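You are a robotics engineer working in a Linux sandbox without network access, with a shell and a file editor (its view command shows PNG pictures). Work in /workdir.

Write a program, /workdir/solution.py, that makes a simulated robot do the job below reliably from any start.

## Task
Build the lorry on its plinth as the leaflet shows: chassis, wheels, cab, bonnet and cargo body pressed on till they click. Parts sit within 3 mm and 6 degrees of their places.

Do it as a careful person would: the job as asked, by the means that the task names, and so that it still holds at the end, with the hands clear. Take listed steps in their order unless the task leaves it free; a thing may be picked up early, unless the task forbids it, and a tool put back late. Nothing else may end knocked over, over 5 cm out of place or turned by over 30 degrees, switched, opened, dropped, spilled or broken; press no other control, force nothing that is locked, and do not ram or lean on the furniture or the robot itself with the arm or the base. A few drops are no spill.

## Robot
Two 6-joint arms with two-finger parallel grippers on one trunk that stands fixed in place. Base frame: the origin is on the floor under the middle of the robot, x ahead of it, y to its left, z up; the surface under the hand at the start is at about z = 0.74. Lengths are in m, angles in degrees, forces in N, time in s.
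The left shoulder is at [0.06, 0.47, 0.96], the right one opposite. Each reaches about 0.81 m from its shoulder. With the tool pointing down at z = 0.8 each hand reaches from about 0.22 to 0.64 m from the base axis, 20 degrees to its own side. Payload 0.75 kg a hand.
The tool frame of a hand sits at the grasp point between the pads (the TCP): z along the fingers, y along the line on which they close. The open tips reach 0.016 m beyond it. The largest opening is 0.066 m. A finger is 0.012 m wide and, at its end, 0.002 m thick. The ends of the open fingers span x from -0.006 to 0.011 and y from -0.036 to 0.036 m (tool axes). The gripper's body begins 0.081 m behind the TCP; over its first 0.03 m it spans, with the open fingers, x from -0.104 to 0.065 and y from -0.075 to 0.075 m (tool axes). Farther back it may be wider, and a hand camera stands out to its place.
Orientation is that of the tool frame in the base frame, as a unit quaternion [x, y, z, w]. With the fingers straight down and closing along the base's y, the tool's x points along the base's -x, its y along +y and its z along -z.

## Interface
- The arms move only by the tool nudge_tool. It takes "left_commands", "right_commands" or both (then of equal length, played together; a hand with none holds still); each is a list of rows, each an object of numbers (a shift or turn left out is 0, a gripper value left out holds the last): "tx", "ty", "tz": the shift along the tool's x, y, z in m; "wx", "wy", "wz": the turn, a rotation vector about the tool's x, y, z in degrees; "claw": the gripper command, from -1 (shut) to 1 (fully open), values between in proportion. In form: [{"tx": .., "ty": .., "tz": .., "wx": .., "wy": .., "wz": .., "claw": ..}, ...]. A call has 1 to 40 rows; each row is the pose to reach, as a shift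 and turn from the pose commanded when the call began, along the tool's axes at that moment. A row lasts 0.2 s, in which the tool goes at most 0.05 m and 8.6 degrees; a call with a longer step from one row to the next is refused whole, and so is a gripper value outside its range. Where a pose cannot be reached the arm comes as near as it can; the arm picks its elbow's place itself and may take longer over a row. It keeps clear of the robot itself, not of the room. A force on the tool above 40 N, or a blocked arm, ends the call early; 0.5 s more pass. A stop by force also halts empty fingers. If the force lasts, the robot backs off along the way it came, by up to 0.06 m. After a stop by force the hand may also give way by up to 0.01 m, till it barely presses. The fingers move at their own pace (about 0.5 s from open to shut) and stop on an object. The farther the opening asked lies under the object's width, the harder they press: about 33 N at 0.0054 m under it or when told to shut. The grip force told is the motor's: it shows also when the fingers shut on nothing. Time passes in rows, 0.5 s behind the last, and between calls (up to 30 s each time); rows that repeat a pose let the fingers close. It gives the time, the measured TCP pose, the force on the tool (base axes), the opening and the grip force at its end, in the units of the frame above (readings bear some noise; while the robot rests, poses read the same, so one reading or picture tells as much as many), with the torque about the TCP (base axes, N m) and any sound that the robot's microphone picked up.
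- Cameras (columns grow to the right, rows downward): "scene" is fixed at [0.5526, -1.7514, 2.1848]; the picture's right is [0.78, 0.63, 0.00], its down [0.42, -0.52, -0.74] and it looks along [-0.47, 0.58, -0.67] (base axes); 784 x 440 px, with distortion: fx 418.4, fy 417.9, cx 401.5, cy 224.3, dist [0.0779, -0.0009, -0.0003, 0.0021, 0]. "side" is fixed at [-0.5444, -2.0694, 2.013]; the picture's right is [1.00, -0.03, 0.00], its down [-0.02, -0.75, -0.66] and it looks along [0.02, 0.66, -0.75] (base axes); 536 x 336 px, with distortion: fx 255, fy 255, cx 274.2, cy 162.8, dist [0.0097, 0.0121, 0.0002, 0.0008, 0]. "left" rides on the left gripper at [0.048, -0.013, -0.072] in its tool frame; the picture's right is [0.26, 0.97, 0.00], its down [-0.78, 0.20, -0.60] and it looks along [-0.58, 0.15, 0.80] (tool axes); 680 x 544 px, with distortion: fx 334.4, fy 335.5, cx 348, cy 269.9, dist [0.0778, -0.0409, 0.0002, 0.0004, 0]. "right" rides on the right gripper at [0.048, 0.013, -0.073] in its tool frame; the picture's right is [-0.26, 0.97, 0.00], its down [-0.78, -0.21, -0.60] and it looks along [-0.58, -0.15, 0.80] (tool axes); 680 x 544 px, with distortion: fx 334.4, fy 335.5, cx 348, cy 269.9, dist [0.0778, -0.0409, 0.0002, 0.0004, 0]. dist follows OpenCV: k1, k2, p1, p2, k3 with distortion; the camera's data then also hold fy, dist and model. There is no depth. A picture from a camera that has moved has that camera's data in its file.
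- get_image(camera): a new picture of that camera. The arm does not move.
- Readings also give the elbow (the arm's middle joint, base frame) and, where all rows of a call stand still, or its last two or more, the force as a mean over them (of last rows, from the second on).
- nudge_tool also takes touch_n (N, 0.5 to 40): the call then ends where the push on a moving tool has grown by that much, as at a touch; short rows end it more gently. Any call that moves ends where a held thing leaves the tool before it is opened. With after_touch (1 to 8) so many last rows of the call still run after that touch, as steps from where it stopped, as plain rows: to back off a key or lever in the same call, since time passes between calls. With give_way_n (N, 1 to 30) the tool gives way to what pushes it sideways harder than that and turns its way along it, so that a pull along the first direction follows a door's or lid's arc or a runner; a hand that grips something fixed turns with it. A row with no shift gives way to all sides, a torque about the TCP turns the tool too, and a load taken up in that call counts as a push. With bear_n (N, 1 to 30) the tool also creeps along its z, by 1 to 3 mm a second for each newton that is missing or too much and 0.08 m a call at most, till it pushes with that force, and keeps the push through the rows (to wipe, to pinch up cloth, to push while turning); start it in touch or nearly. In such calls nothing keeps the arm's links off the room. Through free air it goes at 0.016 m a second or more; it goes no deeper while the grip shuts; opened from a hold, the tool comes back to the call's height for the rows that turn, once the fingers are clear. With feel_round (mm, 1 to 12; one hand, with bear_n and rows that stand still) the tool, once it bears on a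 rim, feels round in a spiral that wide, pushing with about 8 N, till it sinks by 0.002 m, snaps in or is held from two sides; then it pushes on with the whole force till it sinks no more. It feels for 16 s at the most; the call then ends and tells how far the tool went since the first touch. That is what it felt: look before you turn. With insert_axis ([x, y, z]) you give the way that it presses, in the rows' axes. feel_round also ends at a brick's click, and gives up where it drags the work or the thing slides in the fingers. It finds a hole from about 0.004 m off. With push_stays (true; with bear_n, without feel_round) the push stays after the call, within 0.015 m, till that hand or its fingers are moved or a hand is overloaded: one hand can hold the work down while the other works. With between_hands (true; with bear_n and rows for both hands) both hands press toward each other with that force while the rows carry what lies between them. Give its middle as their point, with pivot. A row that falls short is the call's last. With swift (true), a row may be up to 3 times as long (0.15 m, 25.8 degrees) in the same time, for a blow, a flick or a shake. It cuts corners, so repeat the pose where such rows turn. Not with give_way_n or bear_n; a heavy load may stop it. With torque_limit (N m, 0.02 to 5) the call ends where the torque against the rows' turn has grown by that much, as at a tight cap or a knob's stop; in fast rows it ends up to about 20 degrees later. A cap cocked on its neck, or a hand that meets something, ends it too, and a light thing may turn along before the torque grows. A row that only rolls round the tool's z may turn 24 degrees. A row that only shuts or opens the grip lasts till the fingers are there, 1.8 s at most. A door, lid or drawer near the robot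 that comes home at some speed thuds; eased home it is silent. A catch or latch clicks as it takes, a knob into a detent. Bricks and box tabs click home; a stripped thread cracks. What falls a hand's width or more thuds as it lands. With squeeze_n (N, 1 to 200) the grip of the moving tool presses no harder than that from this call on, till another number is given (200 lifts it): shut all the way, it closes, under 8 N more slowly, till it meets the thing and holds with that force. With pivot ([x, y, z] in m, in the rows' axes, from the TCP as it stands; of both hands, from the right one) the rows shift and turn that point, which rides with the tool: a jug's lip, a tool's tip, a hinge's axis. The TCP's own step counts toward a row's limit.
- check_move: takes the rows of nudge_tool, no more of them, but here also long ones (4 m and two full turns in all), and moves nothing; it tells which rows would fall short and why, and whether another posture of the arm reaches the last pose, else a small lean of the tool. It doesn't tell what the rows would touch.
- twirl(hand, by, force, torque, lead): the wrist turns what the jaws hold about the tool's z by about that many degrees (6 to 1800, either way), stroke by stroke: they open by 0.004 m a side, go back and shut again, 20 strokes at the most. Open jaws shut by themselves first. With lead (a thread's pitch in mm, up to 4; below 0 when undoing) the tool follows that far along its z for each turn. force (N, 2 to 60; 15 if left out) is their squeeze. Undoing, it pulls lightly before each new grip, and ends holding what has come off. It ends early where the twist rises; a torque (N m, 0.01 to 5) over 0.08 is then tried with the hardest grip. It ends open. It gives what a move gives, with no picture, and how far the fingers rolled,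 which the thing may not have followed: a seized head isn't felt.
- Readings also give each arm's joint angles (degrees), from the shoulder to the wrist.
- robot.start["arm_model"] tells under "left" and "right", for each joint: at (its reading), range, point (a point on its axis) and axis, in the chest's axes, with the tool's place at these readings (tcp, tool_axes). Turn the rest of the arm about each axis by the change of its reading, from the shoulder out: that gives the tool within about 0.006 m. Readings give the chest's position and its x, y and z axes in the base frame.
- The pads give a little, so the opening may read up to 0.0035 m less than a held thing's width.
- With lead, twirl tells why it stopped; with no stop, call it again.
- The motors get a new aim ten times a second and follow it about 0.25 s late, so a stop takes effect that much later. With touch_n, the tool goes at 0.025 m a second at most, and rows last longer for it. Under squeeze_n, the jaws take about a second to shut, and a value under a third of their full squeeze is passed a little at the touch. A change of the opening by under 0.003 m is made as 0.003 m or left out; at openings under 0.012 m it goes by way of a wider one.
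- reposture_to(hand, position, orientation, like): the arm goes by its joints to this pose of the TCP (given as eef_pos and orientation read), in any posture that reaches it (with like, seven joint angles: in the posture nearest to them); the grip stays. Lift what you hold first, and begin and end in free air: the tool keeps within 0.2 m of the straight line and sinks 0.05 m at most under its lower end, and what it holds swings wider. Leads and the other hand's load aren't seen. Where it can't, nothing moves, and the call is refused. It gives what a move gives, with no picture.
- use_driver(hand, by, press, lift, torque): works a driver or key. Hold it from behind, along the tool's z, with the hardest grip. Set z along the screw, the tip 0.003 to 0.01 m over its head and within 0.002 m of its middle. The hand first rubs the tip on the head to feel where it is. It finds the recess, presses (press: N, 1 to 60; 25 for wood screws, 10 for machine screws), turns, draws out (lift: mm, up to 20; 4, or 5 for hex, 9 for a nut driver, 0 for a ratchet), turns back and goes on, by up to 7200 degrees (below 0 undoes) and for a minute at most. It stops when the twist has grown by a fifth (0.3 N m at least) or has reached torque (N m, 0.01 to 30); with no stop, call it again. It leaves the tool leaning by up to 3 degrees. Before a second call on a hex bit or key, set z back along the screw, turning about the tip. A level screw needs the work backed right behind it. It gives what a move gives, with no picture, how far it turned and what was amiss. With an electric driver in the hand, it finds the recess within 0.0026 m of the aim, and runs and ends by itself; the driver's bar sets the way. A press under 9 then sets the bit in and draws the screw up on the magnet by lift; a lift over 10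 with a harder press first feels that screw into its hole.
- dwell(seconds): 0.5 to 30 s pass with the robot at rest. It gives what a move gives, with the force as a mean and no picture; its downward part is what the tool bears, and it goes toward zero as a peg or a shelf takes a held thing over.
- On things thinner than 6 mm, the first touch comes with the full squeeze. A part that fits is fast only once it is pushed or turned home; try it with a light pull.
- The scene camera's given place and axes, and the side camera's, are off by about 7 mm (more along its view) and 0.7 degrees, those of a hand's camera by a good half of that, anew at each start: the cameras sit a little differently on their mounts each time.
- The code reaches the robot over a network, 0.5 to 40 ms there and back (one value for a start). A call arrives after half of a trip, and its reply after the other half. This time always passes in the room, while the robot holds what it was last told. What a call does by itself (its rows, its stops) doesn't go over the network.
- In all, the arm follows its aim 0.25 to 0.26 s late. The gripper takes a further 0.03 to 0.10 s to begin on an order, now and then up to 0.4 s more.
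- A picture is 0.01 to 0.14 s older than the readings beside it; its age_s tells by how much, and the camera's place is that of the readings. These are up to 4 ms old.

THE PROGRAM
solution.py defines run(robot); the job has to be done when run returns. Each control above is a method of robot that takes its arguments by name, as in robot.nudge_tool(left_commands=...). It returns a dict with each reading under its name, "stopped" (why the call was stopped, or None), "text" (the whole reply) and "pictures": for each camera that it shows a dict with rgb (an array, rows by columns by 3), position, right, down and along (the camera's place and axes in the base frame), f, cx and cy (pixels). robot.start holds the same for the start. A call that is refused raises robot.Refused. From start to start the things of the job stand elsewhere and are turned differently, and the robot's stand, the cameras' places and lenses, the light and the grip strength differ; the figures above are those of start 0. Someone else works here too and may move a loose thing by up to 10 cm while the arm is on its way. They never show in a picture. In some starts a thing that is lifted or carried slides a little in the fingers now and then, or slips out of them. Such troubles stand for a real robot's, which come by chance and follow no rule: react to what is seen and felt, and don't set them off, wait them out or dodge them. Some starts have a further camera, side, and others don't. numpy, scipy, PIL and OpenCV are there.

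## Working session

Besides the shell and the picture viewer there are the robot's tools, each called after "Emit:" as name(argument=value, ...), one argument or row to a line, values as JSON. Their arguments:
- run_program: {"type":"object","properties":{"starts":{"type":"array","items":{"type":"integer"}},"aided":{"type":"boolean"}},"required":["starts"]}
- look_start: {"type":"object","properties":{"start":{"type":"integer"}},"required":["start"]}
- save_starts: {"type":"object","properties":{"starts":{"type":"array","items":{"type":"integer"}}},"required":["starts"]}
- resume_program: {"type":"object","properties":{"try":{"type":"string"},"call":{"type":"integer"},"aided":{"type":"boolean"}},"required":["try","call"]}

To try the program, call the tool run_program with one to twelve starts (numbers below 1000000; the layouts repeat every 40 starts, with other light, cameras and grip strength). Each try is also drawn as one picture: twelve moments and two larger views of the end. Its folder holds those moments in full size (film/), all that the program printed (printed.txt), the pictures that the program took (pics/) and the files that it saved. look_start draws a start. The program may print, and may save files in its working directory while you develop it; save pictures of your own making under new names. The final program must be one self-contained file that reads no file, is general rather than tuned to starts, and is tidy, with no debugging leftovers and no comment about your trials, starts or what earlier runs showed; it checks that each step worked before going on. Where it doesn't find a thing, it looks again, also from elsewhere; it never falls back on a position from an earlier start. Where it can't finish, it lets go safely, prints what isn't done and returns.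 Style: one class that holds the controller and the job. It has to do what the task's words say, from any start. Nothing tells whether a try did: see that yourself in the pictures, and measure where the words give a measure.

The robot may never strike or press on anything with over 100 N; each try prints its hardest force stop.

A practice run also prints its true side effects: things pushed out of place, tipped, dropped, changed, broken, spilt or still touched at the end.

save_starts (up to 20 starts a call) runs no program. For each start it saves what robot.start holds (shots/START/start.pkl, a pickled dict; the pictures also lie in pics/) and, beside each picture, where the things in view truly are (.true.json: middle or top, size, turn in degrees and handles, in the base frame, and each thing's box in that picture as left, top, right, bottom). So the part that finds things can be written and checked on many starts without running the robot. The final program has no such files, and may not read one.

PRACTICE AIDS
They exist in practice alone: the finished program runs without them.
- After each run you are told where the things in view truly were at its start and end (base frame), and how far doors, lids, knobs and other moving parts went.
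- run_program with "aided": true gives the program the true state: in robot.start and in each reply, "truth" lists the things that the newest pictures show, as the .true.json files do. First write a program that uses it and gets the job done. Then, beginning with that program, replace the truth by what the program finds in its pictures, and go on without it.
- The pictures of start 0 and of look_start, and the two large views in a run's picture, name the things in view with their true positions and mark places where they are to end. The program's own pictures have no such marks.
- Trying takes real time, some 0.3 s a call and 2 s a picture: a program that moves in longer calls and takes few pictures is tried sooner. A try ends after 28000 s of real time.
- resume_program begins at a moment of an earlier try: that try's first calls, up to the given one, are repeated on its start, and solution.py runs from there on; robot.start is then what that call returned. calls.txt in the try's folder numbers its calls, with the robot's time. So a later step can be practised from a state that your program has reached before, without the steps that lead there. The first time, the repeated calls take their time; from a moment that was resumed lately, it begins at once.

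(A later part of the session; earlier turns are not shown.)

```bash
cd /workdir && cat src/a_geo.py src/b_parts.py
```

```text
from types import SimpleNamespace as Record

import cv2
import numpy as np
from scipy.linalg import block_diag
from scipy.spatial import ConvexHull
from scipy.spatial.transform import Rotation

X, Y, Z = np.eye(3)


# ---------------------------------------------------------------- poses (4 x 4, metres)

def unit(v):
    return v / np.maximum(np.linalg.norm(v, axis=-1, keepdims=True), 1e-12)


def turn(axis, degrees):
    return cv2.Rodrigues(unit(np.asarray(axis, float)) * np.radians(degrees))[0]


def pose(position=(0, 0, 0), rotation=np.eye(3)):
    T = np.eye(4)
    T[:3, :3], T[:3, 3] = rotation, position
    return T


def inverse(T):
    return pose(-T[:3, :3].T @ T[:3, 3], T[:3, :3].T)


def apply(T, points):
    return np.asarray(points) @ T[:3, :3].T + T[:3, 3]


def step(v):
    """The pose of a shift and a rotation vector."""
    return pose(v[:3], cv2.Rodrigues(np.array(v[3:6], float))[0])


def gap(A, B):
    """The shift and rotation vector that lead from A to B, in A's axes."""
    T = inverse(A) @ B
    return np.r_[T[:3, 3], Rotation.from_matrix(T[:3, :3]).as_rotvec()]


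def adjoint(T):
    """Carries a small motion given in T's own axes into the axes that T is given in."""
    R, p = T[:3, :3], T[:3, 3]
    return np.block([[R, np.cross(p, R.T).T], [np.zeros((3, 3)), R]])


# ---------------------------------------------------------------- shapes: unions of convex solids (millimetres)

def ring(axis, outline, level):
    return np.insert(np.asarray(outline, float), 'xyz'.index(axis), level, axis=1)


def prism(axis, outline, low, high, paint):
    return ring(axis, outline, low), ring(axis, outline, high), paint


def box(x, y, z, paint):
    return prism('z', [(x[0], y[0]), (x[1], y[0]), (x[1], y[1]), (x[0], y[1])], z[0], z[1], paint)


def rod(axis, at, radius, low, high, paint, tip=None):
    """A cylinder or, with a tip radius, a cone."""
    angles = np.arange(20) * np.pi / 10
    circle = np.c_[np.cos(angles), np.sin(angles)] * 1.006
    return ring(axis, at + circle * radius, low), ring(axis, at + circle * (tip or radius), high), paint


def mirrored(solids, axis='y'):
    flip = 1 - 2 * np.eye(3)['xyz'.index(axis)]
    return solids + [(a * flip, b * flip, paint) for a, b, paint in solids]


def shape(solids, spacing=0.001):
    """Face planes for ray casting and points along all edges."""
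    planes, corners, rows = [], [], []
    for index, (a, b, _) in enumerate(solids):
        a, b, n = a / 1000, b / 1000, len(a)
        a2, b2 = np.roll(a, -1, 0), np.roll(b, -1, 0)
        normals = unit(np.vstack([np.cross(b2 - a, b - a2), np.cross(a, a2).sum(0), np.cross(b, b2).sum(0)]))
        corners.append(np.vstack([a, b]))
        middles = np.vstack([(a + a2 + b + b2) / 4, a.mean(0), b.mean(0)])
        normals *= np.sign(((middles - corners[-1].mean(0)) * normals).sum(1))[:, None]
        planes.append(np.c_[normals, (normals * middles).sum(1)][np.arange(22) % (n + 2)])
        for i in range(n):
            for p, q, other in ((a[i], a2[i], n), (b[i], b2[i], n + 1), (a[i], b[i], (i - 1) % n)):
                length = np.linalg.norm(q - p)
                count = max(1, round(length / spacing))
                along = (np.arange(count)[:, None] + 0.5) / count
                facts = np.r_[unit(q - p), normals[i], normals[other], index, length / count]
                rows.append(np.c_[p + along * (q - p), np.tile(facts, (count, 1))])
    rows, every = np.vstack(rows), np.vstack(corners)
    return Record(planes=np.array(planes), corners=corners, paints=np.array([PAINTS.index(s[2]) for s in solids]),
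                  lows=np.array([c.min(0) for c in corners]), highs=np.array([c.max(0) for c in corners]),
                  low=every.min(0), high=every.max(0), points=rows[:, :3], tangents=rows[:, 3:6],
                  faces=rows[:, 6:12].reshape(-1, 2, 3), solid=rows[:, 12].astype(int), lengths=rows[:, 13],
                  lottery=np.arange(len(rows)) * 0.6180339887 % 1)


def centre(form):
    return (form.low + form.high) / 2


def cast(items, origin, rays):
    """First hit of each ray among (shape, pose) items: distance, item, paint and normal."""
    n = len(rays)
    hit = Record(t=np.full(n, 9.0), item=np.full(n, -1), paint=np.full(n, -1), normal=np.zeros((n, 3)))
    for index, (form, T) in enumerate(items):
        o, d = (origin - T[:3, 3]) @ T[:3, :3], rays @ T[:3, :3]
        slope = 1 / np.where(np.abs(d) < 1e-9, 1e-9, d)
        t0, t1 = (form.low - o) * slope, (form.high - o) * slope
        enter = np.minimum(t0, t1).max(1)
        some = np.flatnonzero((np.maximum(t0, t1).min(1) > np.maximum(enter, 0)) & (enter < hit.t))
        if not len(some):
            continue
        enter, leave = 0, 9
        for k in range(3):
            t0, t1 = (np.outer(slope[some, k], side[:, k] - o[k]) for side in (form.lows, form.highs))
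            enter, leave = np.maximum(enter, np.minimum(t0, t1)), np.minimum(leave, np.maximum(t0, t1))
        ray, solid = np.nonzero(leave > enter)
        ray, pairs = some[ray], np.arange(len(ray))
        rate = (form.planes[solid, :, :3] @ d[ray, :, None])[..., 0]
        reach = (form.planes[..., 3] - form.planes[..., :3] @ o)[solid] / np.where(rate == 0, 1e-12, rate)
        entries = np.where(rate < 0, reach, -9)
        face = entries.argmax(1)
        t = entries[pairs, face]
        good = np.flatnonzero((t > 0) & (t < np.where(rate < 0, 9, reach).min(1)) & (t < hit.t[ray]))
        good = good[np.argsort(-t[good])]
        ray, solid = ray[good], solid[good]
        hit.t[ray], hit.item[ray], hit.paint[ray] = t[good], index, form.paints[solid]
        hit.normal[ray] = form.planes[solid, face[good], :3] @ T[:3, :3].T
    return hit


# ---------------------------------------------------------------- the kit (millimetres; x to the lorry's rear, z up)

# Log brightness and two log colour ratios of each paint, and how much light and shade spread them.
PALETTE = dict(
    mat=(4.5, -0.31, -0.02, 0.45, 0.07, 0.09), wood=(5.1, 0.09, -0.30, 0.35, 0.06, 0.09),
    slate=(4.8, -0.03, 0.03, 0.4, 0.06, 0.08), brass=(4.3, 0.21, -1.0, 0.6, 0.12, 0.35),
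    steel=(5.2, 0.0, -0.05, 0.6, 0.08, 0.1), black=(4.2, -0.02, 0.0, 0.5, 0.07, 0.09),
    hole=(3.5, -0.04, -0.1, 0.45, 0.15, 0.25), tan=(4.9, 0.17, -0.5, 0.5, 0.07, 0.11),
    floor=(4.3, 0.22, -0.55, 0.5, 0.08, 0.13), glass=(4.8, -0.17, 0.1, 0.45, 0.07, 0.12),
    red=(4.6, 0.85, -0.53, 0.5, 0.2, 0.18), grey=(4.8, -0.05, 0.02, 0.45, 0.06, 0.09),
    leather=(4.3, 0.38, -0.44, 0.5, 0.1, 0.12), olive=(4.3, -0.08, -0.4, 0.5, 0.06, 0.13),
    blue=(4.4, -0.44, 0.65, 0.5, 0.1, 0.17), cream=(5.25, 0.01, -0.14, 0.35, 0.06, 0.09),
    amber=(4.75, 0.41, -0.74, 0.5, 0.2, 0.25), stand=(4.4, 0.16, -0.5, 0.5, 0.08, 0.13),
    tyre=(3.9, 0.0, -0.02, 0.45, 0.07, 0.09), grille=(4.1, 0.03, -0.22, 0.55, 0.1, 0.2),
    finger=(3.8, 0.0, -0.02, 0.5, 0.07, 0.09))
PAINTS = list(PALETTE)
TONES, SPREADS = np.array(list(PALETTE.values()), np.float32).reshape(-1, 2, 3).transpose(1, 0, 2)


def span(half, middle=0.0):
    return middle - half, middle + half


def peg(at, radius, low, high, paint):
    return [rod('z', at, radius, low, high - 1.5, paint), rod('z', at, radius, high - 1.5, high, paint, radius - 0.8)]


def hole(at, radius, level):
    return rod('z', at, radius, level - 0.02, level + 0.02, 'hole')


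def bevelled(a, b, top, bottom=0.01):
    """The outline of a rectangle with its upper and lower corners cut."""
    return [(a[0] + bottom, b[0]), (a[1] - bottom, b[0]), (a[1], b[0] + bottom), (a[1], b[1] - top),
            (a[1] - top, b[1]), (a[0] + top, b[1]), (a[0], b[1] - top), (a[0], b[0] + bottom)]


def mat_solids(side):
    """A parts mat with its wheel cradles and, on the right, the slotted holders."""
    solids = [prism('z', bevelled(span(165), span(165), 4.7, 4.7), 0, 8, 'mat')]
    for offset in (-1, 1):
        solids += [box(span(21, x), span(1.9, 128.2 * side + 11.7 * offset), (8, 25.4), 'stand') for x in CRADLES]
        solids += [box(span(2.8, x + 5.8 * offset), span(30, -18), (8, 16.7), 'stand') for x in HOLDERS if side < 0]
    return solids


def kit_solids():
    kit = {}
    kit['plinth'] = [box(span(155), span(72), (0, 11.7), 'slate')]
    for x, radius in ((-34.8, 4.7), (40.4, 3.3)):
        kit['plinth'] += [rod('z', (x, 0), 10.7, 11.7, 16.3, 'brass', 8), rod('z', (x, 0), 7.9, 16.3, 48, 'brass')]
        kit['plinth'] += peg((x, 0), radius, 48, 57, 'steel')
    kit['chassis'] = [box((-138.4, 144), span(19.9), (14.2, 24), 'black'),
                      box((-144, -138.4), span(43.7), (14.8, 22.8), 'black'), hole((-33, 0), 5.2, 24), hole((42, 0), 3.7, 24)]
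    for x in (-98.1, 87.4):
        kit['chassis'] += [prism('y', bevelled(span(7, x), span(7, 7.6), 3.5, 3.5), -30.3, 30.3, 'black'),
                           rod('y', (x, 7.6), 3.3, -44.2, 44.2, 'steel')]
    for x, y, radius in ((-130.3, 12, 2.8), (-130.3, -12, 2.8), (-106.2, 0, 3.3), (-82.1, 0, 2.3), (-47.9, 0, 3.3),
                         (-11.9, 0, 2.3), (13.1, 12, 2.8), (13.1, -12, 2.8), (62.1, 0, 3.3), (122.2, 0, 2.3)):
        kit['chassis'].append(rod('z', (x, y), radius, 24, 32, 'black', radius - 0.4))
    kit['wheel'] = [rod('z', (0, 0), 25.9, -6.6, 6.6, 'tyre'), rod('z', (0, 0), 15.2, 9, 9.15, 'tan'), hole((0, 0), 4, -9.1)]
    kit['wheel'] += mirrored([rod('z', (0, 0), 25.9, 6.6, 9.1, 'tyre', 23)], 'z')
    kit['radiator'] = [prism('x', bevelled(span(22), (0, 44.2), 6.1), -6.1, 6.1, 'tan'), rod('z', (0, 0), 2.9, 44, 46.8, 'steel'),
                       box(span(6.12), span(18), (6.6, 37.3), 'grille')]
    kit['engine'] = [box(span(21.9), span(12.9), (0, 24.1), 'grey'), box((-20.1, 7.8), span(9), (24.1, 30.3), 'red'),
                     rod('z', (15.3, 0), 6, 24.1, 35, 'black')]
    kit['cab'] = [box(span(29.9), span(45.9), (0, 8.8), 'tan'), box((-20.9, 26.6), span(43.1), (1, 8.9), 'floor'),
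                  box((-30, -20.9), span(46), (0.1, 43.9), 'tan'), box((26.6, 30), span(46), (0.1, 72), 'tan'),
                  box((-27.7, -23.3), span(42.3), (43, 43.92), 'floor'), box((26.58, 30.02), span(22), (50.1, 64.1), 'black'),
                  hole((-18.8, 0), 3.4, 8.9), hole((17, 0), 2.5, 8.9), rod('z', (-11.8, -20.9), 2.4, 8.9, 18, 'black')]
    kit['cab'] += mirrored([box(span(29), (43.1, 46.05), (0.1, 35.9), 'tan'), box((18.3, 29.9), (38.1, 45.9), (0.1, 71.9), 'tan'),
                            rod('z', (23.6, 40.1), 2.4, 71.9, 79, 'tan'), rod('z', (11.8, 14.8), 2, 8.9, 17.5, 'floor'),
                            rod('z', (11.8, 26.8), 2, 8.9, 17.5, 'floor')])
    kit['bonnet'] = [prism('x', bevelled(span(23.4), (43.7, 50), 6.2), -28.3, 35.3, 'tan')]
    kit['bonnet'] += mirrored([box((-28.3, 35.3), (20.4, 23.4), (0, 43.7), 'tan'), box((-28.2, 35.2), (17, 20.4), (6, 43.7), 'tan'),
                               rod('x', (40, 27.7), 5.2, -21.9, -15, 'black', 3), rod('x', (40, 27.7), 5, -22.2, -21.9, 'steel')])
    for (x0, z0), (x1, z1) in (((-35, 12.2), (-23, 22.2)), ((-23, 22.2), (19.1, 22.2)), ((19.1, 22.2), (35.2, 7.1))):
        kit['bonnet'] += mirrored([prism('y', [(x0, z0), (x1, z1), (x1, z1 - 2.5), (x0, z0 - 2.5)], 23.4, 52.1, 'black')])
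    kit['steering'] = [rod('z', (0, 0), 7.4, 0, 3.2, 'black'), rod('z', (0, 0), 4.6, 3.2, 36, 'black')]
    for k in range(12):
        corners = [turn(Z, 30 * (k + j))[:2, 0] * radius for j, radius in ((0, 8), (0, 11.9), (1, 11.9), (1, 8))]
        kit['steering'].append(prism('z', corners, 36, 38.3, 'black'))
    kit['seat'] = [box(span(12), span(12.7), (0, 9.7), 'black'), prism('y', bevelled(span(12), (9.7, 15.5), 2), -13, 13, 'leather'),
                   prism('y', bevelled((5.1, 12), (13, 44), 1.9), -12.2, 12.2, 'leather')]
    kit['windscreen'] = [box(span(2), span(42), (0, 38), 'tan')] + mirrored([box(span(2.02), (1.7, 37.9), (15, 35.1), 'glass')])
    kit['roof'] = [prism('x', [(-46, 0), (46, 0), (46, 8.2), (42.3, 11.6), (15.1, 13.6), (-15.1, 13.6), (-42.3, 11.6), (-46, 8.2)],
                         -29, 29, 'cream')] + [box((-28.2, -22.2), span(2.9, y), (12.6, 16), 'amber') for y in (-13, 0, 13)]
    kit['tank'] = [box(span(8.6), span(18.9), (0, 10), 'black'), prism('y', bevelled(span(9.9), (9.4, 31), 3.7, 3.7), -28, 28, 'grey')]
    kit['tank'] += mirrored([prism('y', bevelled(span(10.1), (9.2, 31.2), 3.8, 3.8), 15.5, 18.6, 'black')])
    kit['cargo'] = [box(span(60), span(49.9), (12.3, 15.9), 'olive'), box((-60.01, -56.1), span(50.01), (12.3, 48), 'olive'),
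                    box(span(48), span(20), (0, 12.3), 'olive')] + peg((20, 0), 3.4, 15.9, 29.2, 'steel')
    kit['cargo'] += mirrored([box(span(59.9), (46.4, 50), (12.3, 40.1), 'olive'), box((49, 51.9), (42.2, 46.4), (15.9, 40), 'olive'),
                              box((56.7, 59.8), (42.2, 46.4), (15.9, 40), 'olive')] + peg((-35, 22), 3.6, 15.9, 26.1, 'olive'))
    kit['drum'] = [rod('z', (0, 0), 14.2, 0, 42.4, 'blue'), hole((0, 0), 4, 0)]
    kit['tailgate'] = [box(span(2), span(46), (0, 26), 'olive')] + mirrored([box(span(2.02), (27.9, 38.2), (17.4, 23.4), 'red')])
    return kit


CRADLES, HOLDERS = (-118.1, -28), (98.3, 140.3)
ROUND = ('wheel', 'steering', 'drum')
REVERSIBLE = ('radiator', 'windscreen', 'tank', 'tailgate')
CLICKING = ('chassis', 'wheel', 'cab', 'bonnet', 'cargo')

# The leaflet's steps: part, its place on the plinth, its turn about x there, and the depth to which it engages.
STEPS = [('chassis', (-1.7, 0, 33.8), 0, 9),
         ('wheel', (-99.8, 39.8, 41.4), -90, 13.5), ('wheel', (85.7, 39.8, 41.4), -90, 13.5),
         ('wheel', (-99.8, -39.8, 41.4), 90, 13.5), ('wheel', (85.7, -39.8, 41.4), 90, 13.5),
         ('radiator', (-132, 0, 57.8), 0, 8), ('engine', (-95.9, 0, 57.8), 0, 8), ('cab', (-30.7, 0, 57.8), 0, 8),
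         ('bonnet', (-96.8, 0, 51.8), 0, 50), ('steering', (-42.5, -20.9, 66.7), 0, 9),
         ('seat', (-18.9, -20.8, 66.7), 0, 9), ('seat', (-18.9, 20.8, 66.7), 0, 9), ('windscreen', (-56.2, 0, 91.8), 0, 10),
         ('roof', (-30.2, 0, 129.8), 0, 7), ('tank', (11.4, 0, 57.8), 0, 8), ('cargo', (90.4, 0, 57.8), 0, 8),
         ('drum', (55.4, 22, 73.7), 0, 10), ('drum', (55.4, -22, 73.7), 0, 10), ('wheel', (110.4, 0, 82.8), 0, 13),
         ('tailgate', (144.7, 0, 73.7), 0, 24)]

# Where each part can be pinched: the point between the fingertips, the closing axis, the width and a cost.
PINCHES = dict(
    chassis=[((x, 0, 18), Y, 39.8, abs(x + 4) / 20) for x in (-24, -4, 16)],
    wheel=[((0, 0, z), Y, 51.8, z / 4) for z in (0, 2)],
    radiator=[((0, 0, 30), X, 12.2, 0), ((0, 0, 28), Y, 44, 0.3)],
    engine=[((0, 0, 15), Y, 25.8, 0), ((0, 0, 15), X, 43.8, 0.3)],
    cab=[((0, 0, 35), X, 60, 0), ((-25.5, 0, 34), X, 9.1, 0.6), ((28.3, 0, 62), X, 3.4, 1.5),
         ((-2, 44.5, 28), Y, 3, 1.5), ((-2, -44.5, 28), Y, 3, 1.5), ((0, 32, 34), X, 60, 2), ((0, -32, 34), X, 60, 2)],
    bonnet=[((4, 0, 35), Y, 46.8, 0)],
    steering=[((0, 0, 35.5), Y, 23.5, 0), ((0, 0, 20), Y, 9.2, 1)],
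    seat=[((8.5, 0, 35), Y, 24.4, 0), ((0, 0, 9), Y, 26, 0.5), ((8.5, 0, 33), X, 6.9, 0.5), ((0, 0, 7), X, 24, 0.5)],
    windscreen=[((0, y, 29), X, 4, abs(y) / 40) for y in (-24, 0, 24)],
    roof=[((0, y, 6.5), X, 58, abs(y) / 30) for y in (-20, 0, 20)],
    tank=[((x, 0, 21), Y, 56, abs(x) / 10) for x in (-3, 0, 3)] + [((0, 0, 21), X, 19.8, 0)],
    cargo=[((-58, y, 37), X, 3.9, 0.2 + abs(y) / 40) for y in (-20, 0, 20)]
    + [((x, y, 29), Y, 3.6, abs(x) / 40) for x in (-25, 0, 25) for y in (-48.2, 48.2)],
    drum=[((0, 0, 30), Y, 28.4, 0), ((0, 0, 21), Y, 28.4, 0.3)],
    tailgate=[((0, y, 19), X, 4, abs(y) / 40) for y in (-20, 0, 20)])
```

```bash
cd /workdir && cat src/c_see.py src/d_arm.py
```

```text
# ---------------------------------------------------------------- pictures

def tones(rgb):
    """Log brightness and two log colour ratios."""
    return np.log(np.asarray(rgb, np.float32) + 8) @ np.float32([[1 / 3, 1, -0.5], [1 / 3, -1, -0.5], [1 / 3, 0, 1]])


def develop(picture):
    """A picture freed of lens distortion, with its gradients and tones."""
    K = np.array([[picture['f'], 0, picture['cx']], [0, picture['fy'], picture['cy']], [0, 0, 1.0]])
    size = picture['rgb'].shape[1::-1]
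    maps = cv2.initUndistortRectifyMap(K, np.array(picture['dist'], float), None, K, size, cv2.CV_32FC1)
    rgb = cv2.remap(picture['rgb'].astype(np.float32), *maps, cv2.INTER_CUBIC, borderMode=cv2.BORDER_REPLICATE)
    rgb = cv2.GaussianBlur(np.maximum(rgb, 0), (0, 0), 0.6)
    opponent = rgb @ np.float32([[1 / 3, 1.2, -0.5], [1 / 3, -1.2, -0.5], [1 / 3, 0, 1]])
    inside = (maps[0] > 3) & (maps[0] < size[0] - 4) & (maps[1] > 3) & (maps[1] < size[1] - 4)
    return Record(rgb=rgb, tones=tones(rgb), focal=K.diagonal()[:2], centre=K[:2, 2], size=size, usable=inside,
                  dx=cv2.Sobel(opponent, -1, 1, 0, scale=1 / 8), dy=cv2.Sobel(opponent, -1, 0, 1, scale=1 / 8),
                  cast=np.zeros(3, np.float32))


def pixels(view, points):
    """Where points given in the camera's axes show."""
    return points[..., :2] / np.maximum(points[..., 2:], 1e-4) * view.focal + view.centre


def sight(view, uv):
    return unit(np.concatenate([(uv - view.centre) / view.focal, np.ones(uv.shape[:-1] + (1,))], -1))


def pixel_grid(low, high, pitch):
    return np.stack(np.meshgrid(*[np.arange(a, b, pitch, float) for a, b in zip(low, high)]), -1).reshape(-1, 2)


def usable(view, uv):
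    u, v = np.clip(np.rint(uv[..., 0]), 0, view.size[0] - 1), np.clip(np.rint(uv[..., 1]), 0, view.size[1] - 1)
    return view.usable[v.astype(int), u.astype(int)]


def sample(image, uv):
    grid = uv.reshape(len(uv), -1, 2).astype(np.float32)
    return cv2.remap(image, grid, None, cv2.INTER_LINEAR, borderMode=cv2.BORDER_REPLICATE).reshape(uv.shape[:-1] + (-1,))


def outline(view, items, chosen, pitch=4.0):
    """Points on the visible edges of the chosen items, all posed in the camera's axes, and the paints beside them."""
    found = []
    for index in chosen:
        form, T = items[index]
        eye = form.points + T[:3, 3] @ T[:3, :3]
        facing = (form.faces @ eye[..., None])[..., 0] < 0
        sharp = (form.faces[:, 0] * form.faces[:, 1]).sum(1) < 0.88
        k = np.flatnonzero((facing[:, 0] != facing[:, 1]) | facing[:, 0] & sharp)
        points = apply(T, form.points[k])
        uv = pixels(view, points)
        along = pixels(view, points + form.tangents[k] @ T[:3, :3].T * form.lengths[k, None]) - uv
        keep = (points[:, 2] > 0.02) & usable(view, uv) & (form.lottery[k] * pitch < np.linalg.norm(along, axis=1))
        found.append((np.full(keep.sum(), index), k[keep], points[keep], uv[keep], unit(along[keep, ::-1] * [1, -1])))
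    item, k, points, uv, normal = map(np.concatenate, zip(*found))
    hit = cast(items, np.zeros(3), sight(view, np.concatenate([uv, uv - 1.4 * normal, uv + 1.4 * normal])))
    t, paint, facet = hit.t.reshape(3, -1), hit.paint.reshape(3, -1)[1:], hit.normal.reshape(3, -1, 3)[1:]
    distance = np.linalg.norm(points, axis=1)
    differs = (paint[0] != paint[1]) | ((facet[0] * facet[1]).sum(1) < 0.85) | (np.abs(t[1] - t[2]) > 0.008)
    own = hit.item.reshape(3, -1)[1:] == item
    keep = (t[0] > distance - 0.0004) & differs & own.any(0) & ~((t[1:] < distance - 0.004) & (~own | (t[1:] < distance - 0.03))).any(0)
    return Record(item=item[keep], index=k[keep], points=points[keep], uv=uv[keep], normal=normal[keep],
                  paint=paint.T[keep], own=own.T[keep])


def likeness(view, seen, paint):
    """How well tones seen fit a paint, from 0 to 1; paint -1 stands for anything."""
    error = (seen - view.cast - TONES[paint]) / SPREADS[paint]
    return np.where(paint < 0, 0.5, (1 + (error * error).sum(-1) / 6) ** -3)


def edge_candidates(view, edges, reach):
    """For each edge point the best few picture edges along its normal: their offsets and merits."""
    offsets = np.arange(-reach - 1, reach + 1.1)
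    normal, tangent = edges.normal[:, None], edges.normal[:, None, ::-1] * [1, -1]
    line = edges.uv[:, None] + offsets[:, None] * normal
    dx, dy = (sum(sample(g, line + s * tangent) for s in (-1.3, 0, 1.3)) / 3 for g in (view.dx, view.dy))
    across = np.linalg.norm(dx * normal[..., :1] + dy * normal[..., 1:], axis=2)
    along = np.linalg.norm(dx * tangent[..., :1] + dy * tangent[..., 1:], axis=2)
    before, here, after = across[:, :-2], across[:, 1:-1], across[:, 2:]
    where = offsets[1:-1] + 0.5 * (before - after) / np.minimum(before - 2 * here + after, -1e-6)
    line = line[:, 1:-1]
    merit = (here > before) * (here >= after) * usable(view, line) * here ** 2 / (here ** 2 + 5 + 12 * along[:, 1:-1] ** 2)
    for side in (0, 1):
        seen = sample(view.tones, line + (4 * side - 2) * normal)
        merit = merit * (0.15 + 0.85 * likeness(view, seen, edges.paint[:, side, None]))
    best = np.argsort(-merit, axis=1)[:, :2 + reach // 4]
    return np.clip(np.take_along_axis(where, best, 1), -99, 99), np.take_along_axis(merit, best, 1)


def edge_rates(view, edges):
    """How far each edge point moves along its normal, in pixels, for a small motion in the camera's axes."""
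    n, p = edges.normal * view.focal, edges.points
    pull = np.c_[n, -(n * p[:, :2]).sum(1) / p[:, 2]] / p[:, 2:]
    return np.c_[pull, np.cross(p, pull)]


def assign(offsets, merits, expected, blur):
    """Soft choice among the candidates: the offset to aim at and the trust in it."""
    weights = merits * np.exp(-0.5 * ((offsets - expected[:, None]) / np.reshape(blur, (-1, 1))) ** 2)
    total = weights.sum(1)
    return (weights * offsets).sum(1) / (total + 1e-12), total / (total + 0.08)


# ---------------------------------------------------------------- the arm (side 1 is the left one; degrees)

TABLE = 0.74
UPPER_ARM, FOREARM, HAND, CRANK = 0.30594, 0.3, 0.1997, 11.31
JOINT_LOW, JOINT_HIGH = np.array([-100, -95, 22, -140, 9, -170]), np.array([120, 68, 165, 140, 122, 170])
FULL_OPENING = 0.066
PINCH_POINT = np.array([0.0036, 0, 0.012])


def about(axis, degrees):
    return Rotation.from_rotvec(np.multiply.outer(degrees, axis), degrees=True).as_matrix()


def forward(side, q):
    """The tool pose for one or many sets of joint angles, with each joint's axis and a point on it."""
    q = np.asarray(q, float)
    waist = about(Z, -side * q[..., 0])
    fore = waist @ about(Y, q[..., 1] + q[..., 2])
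    rolled = fore @ about(Z, -side * q[..., 3])
    tool = np.tile(np.eye(4), q.shape[:-1] + (1, 1))
    tool[..., :3, :3] = rolled @ about(Y, q[..., 4]) @ about(Z, -side * q[..., 5])
    shoulder = np.zeros(q.shape[:-1] + (3,)) + [0.06, 0.47 * side, 0.96]
    elbow = shoulder + (waist @ about(Y, q[..., 1] + CRANK))[..., 2] * UPPER_ARM
    wrist = elbow + fore[..., 2] * FOREARM
    tool[..., :3, 3] = wrist + tool[..., :3, 2] * HAND
    axes = [-side * waist[..., 2], waist[..., 1], waist[..., 1], -side * fore[..., 2], rolled[..., 1], -side * tool[..., :3, 2]]
    return Record(tool=tool, axes=np.stack(axes, -2), points=np.stack([shoulder, shoulder, elbow, wrist, wrist, wrist], -2))


def joints_for(side, T):
    """Joint angles for one or many tool poses; out of reach, the elbow comes out straight."""
    wrist = T[..., :3, 3] - T[..., :3, 2] * HAND - [0.06, 0.47 * side, 0.96]
    cosine = ((wrist ** 2).sum(-1) - UPPER_ARM ** 2 - FOREARM ** 2) / (2 * UPPER_ARM * FOREARM)
    bend = np.arccos(np.clip(cosine, -1, 1))
    waist = np.degrees(np.arctan2(wrist[..., 1], wrist[..., 0]))
    lift = np.degrees(np.arctan2(np.hypot(wrist[..., 0], wrist[..., 1]), wrist[..., 2])
                      - np.arctan2(FOREARM * np.sin(bend), UPPER_ARM + FOREARM * np.cos(bend)))
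    M = np.swapaxes(about(Z, waist) @ about(Y, lift + np.degrees(bend)), -1, -2) @ T[..., :3, :3]
    roll, pitch, spin = np.degrees([np.arctan2(M[..., 1, 2], M[..., 0, 2]), np.arccos(np.clip(M[..., 2, 2], -1, 1)),
                                    np.arctan2(M[..., 2, 1], -M[..., 2, 0])])
    return np.stack([-side * waist, lift - CRANK, np.degrees(bend) + CRANK, -side * roll, pitch, -side * spin], -1)


def joint_room(q):
    return np.minimum(q - JOINT_LOW, JOINT_HIGH - q).min(-1)


def gravity_load(side, q):
    """The weight of the arm as a torque on each joint, per unit of the tool's reach."""
    chain = forward(side, q)
    masses = np.stack([chain.points[..., 2, :], chain.points[..., 3, :], chain.tool[..., :3, 3]], -2)
    carried = np.array([[0, 0, 0], [1.5, 1.2, 0.6], [0, 1.2, 0.6], [0, 0, 3], [0, 0, 3], [0, 0, 0]])
    levers = carried @ masses - carried.sum(1)[:, None] * chain.points
    return (np.cross(levers, -Z) * chain.axes).sum(-1)


def camera_mount(side):
    u, _, v = np.linalg.svd(np.array([[0.257 * side, 0.9665, 0], [-0.775, 0.206 * side, -0.597], [-0.577, 0.153 * side, 0.802]]).T)
    return pose((0.0477, -0.0125 * side, -0.0725), u @ v)


def finger_solids():
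    """One finger, with y counted outward from its tip's inner face."""
    cuts = [((-1.4, 8.6), (-0.1, 1.9), 15.7), ((-19.1, 17.9), (5, 23.3), -32), ((-26, 24.5), (6.5, 26), -41),
            ((-27, 27.5), (7, 26.5), -48), ((-24, 23), (7.5, 26.5), -55), ((-24, 23), (7.5, 26.5), -78)]
    rings = [box(x, y, (z, z), 'finger')[0] for x, y, z in cuts]
    return [(a, b, 'finger') for a, b in zip(rings, rings[1:])]


def hand_solids():
    """Rail, motor, housing, camera and wrist."""
    return [box((-27, 25), span(78), (-101, -77), 'finger'), box((-40, 20), span(22), (-135, -101), 'finger'),
            box((-112, -40), span(23), (-138, -95), 'finger'), box((36, 68), span(26), (-93, -77), 'finger'),
            box((50, 68), span(26), (-77, -62), 'finger'), box(span(38), span(38), (-215, -135), 'finger')]


def skin(solids, spacing):
    """Points all over the faces of four-sided solids, in metres."""
    points = []
    for a, b, _ in solids:
        sizes = [max(np.linalg.norm(r[j] - r[0]) for r in (a, b)) for j in (1, 3)] + [np.linalg.norm(b[0] - a[0])]
        grid = np.stack(np.meshgrid(*[np.linspace(0, 1, int(size / spacing) + 2) for size in sizes]), -1).reshape(-1, 3)
        u, v, w = grid[(grid % 1 == 0).any(1)].T[..., None]
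        low, high = (r[0] + u * (r[1] - r[0]) + v * (r[3] - r[0]) for r in (a, b))
        points.append(low + w * (high - low))
    return np.vstack(points) / 1000


def clearance(items, points, radii, limit):
    """For each set of balls (sets x balls x 3), the least gap to the (shape, pose) items, up to limit."""
    least = np.full(len(points), limit)
    flat, radii = points.reshape(-1, 3), np.tile(radii, len(points))
    pad = limit + radii.max()
    low, high = flat.min(0) - pad, flat.max(0) + pad
    for form, T in items:
        middle, half = apply(T, centre(form)), np.abs(T[:3, :3]) @ (form.high - form.low) / 2
        if (middle - half > high).any() or (middle + half < low).any():
            continue
        near = np.flatnonzero(np.abs(flat[:, 2] - middle[2]) < half[2] + limit + radii)
        near = near[(np.abs(flat[near, :2] - middle[:2]) < half[:2] + (limit + radii[near, None])).all(1)]
        local, reach = (flat[near] - T[:3, 3]) @ T[:3, :3], limit + radii[near, None]
        for planes, a, b in zip(form.planes, form.lows, form.highs) if len(near) else ():
            k = np.flatnonzero(((local + reach > a) & (local - reach < b)).all(1))
            gaps = (local[k] @ planes[:, :3].T - planes[:, 3]).max(1) - radii[near[k]]
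            np.minimum.at(least, near[k] // points.shape[1], gaps)
    return least
```

```bash
cd /workdir && cat src/e_state.py src/f_find.py
```

```text
# ---------------------------------------------------------------- the controller and the job

CALIBRATION = np.radians(np.r_[[1.5, 1, 1, 2.5, 2, 2.5], [0.01, 0.5, 0.5, 0.3, 0.3, 0.01], [0.17] * 3, [0.4] * 3])
VIEW_NOISE = np.array([0.0003] * 3 + [0.001] * 3)
WIDE_FIT = ((20, (10, 6, 4)), (9, (3, 2)), (4, (1.4, 1)))
WIDEST_FIT = ((32, (18, 12, 8)),) + WIDE_FIT
FINE_FIT = ((10, (5, 3, 2)), (4, (1.4, 1)))
# Views of the left mat, mirrored for the right one: offset, direction, distance and the wrist's spin.
MAT_VIEWS = [((0, 0, 0), (0.4, 0, -1), 0.44, 0), ((0, 0, 0), (0.3, -0.4, -1), 0.38, 100), ((0, 0.02, 0), (0.35, 0.2, -1), 0.38, -100),
             ((0.07, 0.05, 0), (0.35, 0, -1), 0.29, 0), ((-0.07, 0.04, 0), (-0.1, 0, -1), 0.29, 0),
             ((0, -0.23, 0), (0.35, -0.55, -1), 0.38, 40)]
PARK = np.array([0, -22, 118, 0, 80, 0.0])


class Setback(Exception):
    """A step did not go as planned."""


class LorryBuilder:
    """Finds the parts with the hand cameras, and fits them one by one in the leaflet's order."""

    def __init__(self, robot):
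        self.robot = robot
        self.forms = {kind: shape(solids) for kind, solids in kit_solids().items()}
        self.forms.update({'left mat': shape(mat_solids(1)), 'right mat': shape(mat_solids(-1)),
                           'blade': shape(finger_solids()[:1]), 'knuckle': shape(finger_solids()[1:], 0.1)})
        self.table = shape([box((180, 900), span(800), (-30, 0), 'wood')], 9), pose(Z * TABLE)
        self.platform = shape([box((-400, 180), span(600), (600, 840), 'finger')], 9), np.eye(4)
        self.leaflet = shape([prism('y', [(215, 0), (400, 0), (400, 275), (350, 275)], -800, 800, 'cream')], 9), pose((0.34, 0, TABLE))
        self.finger_skin = np.vstack([skin(finger_solids()[:1], 3.5), skin(finger_solids()[1:], 10)])
        self.hand_skin = skin(hand_solids(), 14)
        self.covariance = np.diag(np.tile(CALIBRATION, 2) ** 2)
        self.bodies, self.mats, self.plinth, self.sounds = [], [], None, ''
        self.arms = self.left, self.right = [
            Record(name=name, side=side, slot=slot, calibration=np.zeros(18), mount=camera_mount(side), command=None,
                   lag=np.array([[-0.15, -1.5, -0.45, -0.1, -0.3, -0.2], [0.15, -0.05, 0.4, 0.1, 0.2, 0.2]]),
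                   claw=1.0, held=None, adrift=True)
            for name, side, slot in (('left', 1, 0), ('right', -1, 18))]
        self.read(robot.start)

    # ------------------------------------------------------------ what is known: arms, cameras and bodies

    def read(self, reply):
        self.reply = reply
        for arm in self.arms:
            arm.reading = pose(reply[arm.name + '_eef_pos'], Rotation.from_quat(reply[arm.name + '_orientation']).as_matrix())
            arm.q, arm.width = joints_for(arm.side, arm.reading), reply[arm.name + '_gripper_width']

    def misreading(self, arm, q):
        return np.degrees(arm.calibration[:6] + arm.calibration[6:12] * gravity_load(arm.side, q))

    def tool(self, arm, q=None):
        """Where the tool truly is at a reading."""
        q = arm.q if q is None else q
        return forward(arm.side, q + self.misreading(arm, q)).tool

    def joints(self, arm, T):
        """The reading at which the tool truly is at T."""
        q = joints_for(arm.side, T)
        return q - self.misreading(arm, q)

    def add_body(self, kind):
        body = Record(kind=kind, form=self.forms[kind], slot=len(self.covariance), parent=None, T=np.eye(4),
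                      found=False, fitted=False, score=0.0, seen=0)
        self.covariance = block_diag(self.covariance, np.eye(6))
        self.bodies.append(body)
        return body

    def doubt(self, body, millimetres, degrees):
        """Restarts a body's uncertainty, in its parent's axes."""
        k = slice(body.slot, body.slot + 6)
        self.covariance[k], self.covariance[:, k] = 0, 0
        self.covariance[k, k] = np.diag(np.r_[np.ones(3) * millimetres / 1000, np.radians(np.ones(3) * degrees)] ** 2)

    def where(self, body):
        if body.parent is None:
            return body.T
        return (self.plinth.T if body.parent is self.plinth else self.tool(body.parent)) @ body.T

    def middle(self, body):
        return apply(self.where(body), centre(body.form))

    def attach(self, body, parent):
        """Lets a body ride on an arm, on the plinth or on nothing from now on."""
        T = self.where(body)
        body.parent, body.T = parent, np.eye(4)
        body.T = inverse(self.where(body)) @ T
        for arm in self.arms:
            arm.held = body if arm is parent else None if arm.held is body else arm.held

    def items(self, but=()):
        return [(b.form, self.where(b)) for b in self.bodies if b.found and not any(b is other for other in but)]

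    def correct(self, change):
        for arm in self.arms:
            arm.calibration += change[arm.slot:arm.slot + 18]
        for body in self.bodies:
            pivot = pose(apply(body.T, centre(body.form)))
            body.T = pivot @ step(change[body.slot:body.slot + 6]) @ inverse(pivot) @ body.T

    # ------------------------------------------------------------ looking

    def look(self, arm):
        picture = self.robot.get_image(camera=arm.name)['pictures'][arm.name]
        u, _, v = np.linalg.svd(np.array([picture[axis] for axis in ('right', 'down', 'along')], float).T)
        view = develop(picture)
        view.arm, view.opening, view.error = arm, arm.width, np.zeros(6)
        view.q = joints_for(arm.side, pose(picture['position'], u @ v) @ inverse(arm.mount))
        view.cast[1:] = np.median(view.tones[-100:-40, np.r_[10:60, -60:-10]], (0, 1))[1:] - TONES[PAINTS.index('finger'), 1:]
        return view

    def camera(self, view):
        return self.tool(view.arm, view.q) @ step(view.error) @ view.arm.mount @ step(view.arm.calibration[12:])

    def scene(self, view, column=0, size=0):
        """All that a view shows, in the camera's axes, and (with size) how it moves there as the state changes."""
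        arm, to_camera = view.arm, inverse(self.camera(view))
        tool = inverse(arm.mount @ step(arm.calibration[12:]))
        items, owners = [(self.table[0], to_camera @ self.table[1])], [None]
        for flip in (1, -1):
            finger = tool @ pose(Y * flip * view.opening / 2, np.diag([1, flip, 1]))
            items += [(self.forms['blade'], finger), (self.forms['knuckle'], finger)]
            owners += [arm, None]
        for body in self.bodies:
            if body.found:
                items.append((body.form, tool @ body.T if body.parent is arm else to_camera @ self.where(body)))
                owners.append(body)
        if not size:
            return items, owners
        on_hand = np.zeros((6, size))
        on_hand[:, arm.slot + 12:arm.slot + 18] = -np.eye(6)
        in_room = on_hand - adjoint(to_camera) @ self.arm_rates(arm, view.q, size)
        in_room[:, column:column + 6] = -adjoint(tool)
        rates = []
        for owner, (_, T) in zip(owners, items):
            rates.append(on_hand if owner is arm or owner is None or owner.parent is arm else in_room)
            while owner is not None and owner is not arm:
                own = np.zeros((6, size))
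                if hasattr(owner, 'form'):
                    T = T @ inverse(owner.T)
                    own[:, owner.slot:owner.slot + 6] = adjoint(T @ pose(apply(owner.T, centre(owner.form))))
                else:
                    own = adjoint(to_camera) @ self.arm_rates(owner, owner.q, size)
                rates[-1], owner = rates[-1] + own, getattr(owner, 'parent', None)
        return items, owners, rates

    def arm_rates(self, arm, q, size):
        chain, rates = forward(arm.side, q + self.misreading(arm, q)), np.zeros((6, size))
        twists = np.c_[np.cross(chain.points, chain.axes), chain.axes].T
        rates[:, arm.slot:arm.slot + 12] = np.c_[twists, twists * gravity_load(arm.side, q)]
        return rates

    def balance(self, view):
        """Takes the picture's exposure and colour cast from the surfaces that should show in it."""
        uv = pixel_grid((0, 0), view.size, 16)
        paint = cast(self.scene(view)[0], np.zeros(3), sight(view, uv)).paint
        known = np.isin(paint, [PAINTS.index(name) for name in ('mat', 'slate', 'olive', 'tan')]) & usable(view, uv)
        if known.sum() > 30:
            view.cast = np.median(sample(view.tones, uv[known]) - TONES[paint[known]], 0)

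    def edge_terms(self, views, reach, only):
        """For each view and thing in it: its edge points' candidates, and how they move with the state."""
        terms, first = [], len(self.covariance)
        for k, view in enumerate(views):
            items, owners, rates = self.scene(view, first + 6 * k, first + 6 * len(views))
            chosen = [i for i, owner in enumerate(owners) if owner is not None and (only is None or owner is only)]
            edges = outline(view, items, chosen, 3.0)
            if len(edges.uv):
                offsets, merits = edge_candidates(view, edges, reach)
                motion = edge_rates(view, edges)
                terms += [Record(owner=owners[i], offsets=offsets[m], merits=merits[m], motion=motion[m], rates=rates[i], heed=1.0)
                          for i, m in ((i, edges.item == i) for i in chosen) if m.any()]
        return terms

    def adjust(self, views, schedule=FINE_FIT, only=None):
        """Fits the arms' calibration and all poses, or only one body's pose, to the edges in the views."""
        first = len(self.covariance)
        prior = block_diag(self.covariance, np.diag(np.tile(VIEW_NOISE, len(views)) ** 2))
        moved = np.concatenate([np.zeros(first)] + [view.error for view in views])
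        free = np.arange(len(prior)) if only is None else only.slot + np.arange(6)
        information = np.linalg.inv(prior[np.ix_(free, free)])
        for reach, blurs in schedule:
            for view in views if only is None else ():
                self.balance(view)
            terms, change = self.edge_terms(views, reach, only), np.zeros(len(prior))
            for blur in np.repeat(blurs, 3):
                matrix, pull = information.copy(), -information @ moved[free]
                for term in terms:
                    aim, term.trust = assign(term.offsets, term.merits, term.motion @ (term.rates @ change), blur)
                    weights = term.trust * np.clip(term.trust.mean() * 6 - 1.2, 0.02, 1) / blur ** 2 / (1 + len(aim) / 80)
                    rates, weighted = term.rates[:, free], term.motion.T * weights
                    matrix += rates.T @ (weighted @ term.motion @ rates)
                    pull += rates.T @ (weighted @ aim)
                change[free] = np.linalg.solve(matrix, pull)
            self.correct(change)
            moved += change
            for view, error in zip(views, moved[first:].reshape(-1, 6)):
                view.error = error.copy()
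        if only is None:
            self.covariance = np.linalg.inv(matrix)[:first, :first]
        for body in self.bodies if only is None else [only]:
            trust = np.concatenate([np.zeros(0)] + [term.trust for term in terms if term.owner is body])
            body.seen, body.score = len(trust), trust.sum() / (len(trust) + 1)

    def observe(self, arm, schedule=FINE_FIT):
        for k in range(arm.slot, arm.slot + 6):
            self.covariance[k, k] += np.radians(0.025) ** 2
        view = self.look(arm)
        self.adjust([view], schedule)
        return view

    # ------------------------------------------------------------ finding things

    def match_slab(self, view, body, paint, around, radius):
        """The place near a point where a flat rectangular body covers the most of its colour in a view."""
        cell, half = 0.005, np.linalg.norm(body.form.high[:2]) + 0.005
        count, inner = 2 * int((half + radius) / cell) + 1, 2 * int(half / cell) + 1
        ground = (pixel_grid((0, 0), (count, count), 1) - count // 2) * cell + around[:2]
        points = apply(inverse(self.camera(view)), np.c_[ground, np.full(len(ground), TABLE + 0.01)])
        uv = pixels(view, points)
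        seen = sample(view.tones, uv.reshape(count, count, 2)).reshape(-1, 3)
        hit = cast(self.scene(view)[0][1:5], np.zeros(3), unit(points))
        chroma = np.linalg.norm((seen - view.cast - TONES[PAINTS.index(paint)])[:, 1:], axis=1)
        votes = np.clip((0.16 - chroma) * 20, -1, 1) * (usable(view, uv) & (hit.item < 0) & (points[:, 2] > 0.05))
        best = None
        for yaw in np.arange(-12, 13, 1.5):
            local = np.abs((pixel_grid((0, 0), (inner, inner), 1) - inner // 2) * cell @ turn(Z, yaw)[:2, :2])
            beyond = (local - body.form.high[:2]).max(1)
            template = np.where(beyond < 0, 0.3 + (beyond > -0.025), -1.0 * (beyond < 0.02))
            scores = cv2.matchTemplate(np.float32(votes).reshape(count, -1), np.float32(template).reshape(inner, -1), cv2.TM_CCORR)
            _, score, _, at = cv2.minMaxLoc(scores)
            if best is None or score > best[0]:
                best = score, pose(np.r_[around[:2] + (np.array(at) - len(scores) // 2) * cell, TABLE], turn(Z, yaw))
        return best[1]

    def refit(self, views, schedule):
        """Calibrates the views' arms afresh on the mats and the plinth."""
        cameras = [self.camera(view) for view in views]
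        for view, camera in zip(views, cameras):
            k = slice(view.arm.slot, view.arm.slot + 18)
            view.arm.calibration[:], self.covariance[k], self.covariance[:, k] = 0, 0, 0
            self.covariance[k, k] = np.diag(CALIBRATION ** 2)
            view.error = gap(self.tool(view.arm, view.q), camera @ inverse(view.arm.mount))
        for body in self.bodies:
            self.doubt(body, (40, 40, 0.1), (0.02, 0.02, 5))
        self.adjust(views, schedule)

    def find_mat(self, arm):
        """Looks at an arm's mat from several sides, which also shows how far the arm's readings are off."""
        mat, views, mirror = self.add_body(arm.name + ' mat'), [], np.array([1, arm.side, 1])
        target = np.array([0.44, 0.06 + 0.28 * arm.side, TABLE])
        for offset, along, distance, turned in MAT_VIEWS:
            self.face(arm, target + offset * mirror, along * mirror, distance, turned)
            view = self.look(arm)
            place = self.match_slab(view, mat, 'mat', target, 0.16 if not views else 0.07 if len(views) < 3 else 0.02)
            if not views:
                mat.T, mat.found = place, True
            tool = self.tool(arm, view.q)
            view.error = gap(tool, mat.T @ inverse(place) @ tool) * (len(views) < 3)
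            views.append(view)
            if len(views) <= 3:
                self.refit(views, WIDEST_FIT)
            target = mat.T[:3, 3]
            self.leaflet = self.leaflet[0], pose((target[0], 0, TABLE))
        self.refit(views, WIDE_FIT)
        self.mats.append(mat)
        self.park(arm)
        return views

    def survey(self):
        """Finds the mats and the plinth; returns the views."""
        for arm in self.arms:
            self.park(arm)
        views = self.find_mat(self.left)
        self.mats[0].found = False
        views += self.find_mat(self.right)
        self.mats[0].found = True
        self.plinth = self.add_body('plinth')
        between = (self.mats[0].T + self.mats[1].T)[:3, 3] / 2
        self.plinth.T, self.plinth.found = self.match_slab(views[len(MAT_VIEWS) - 1], self.plinth, 'slate', between, 0.05), True
        self.refit(views, WIDEST_FIT)
        return views
```

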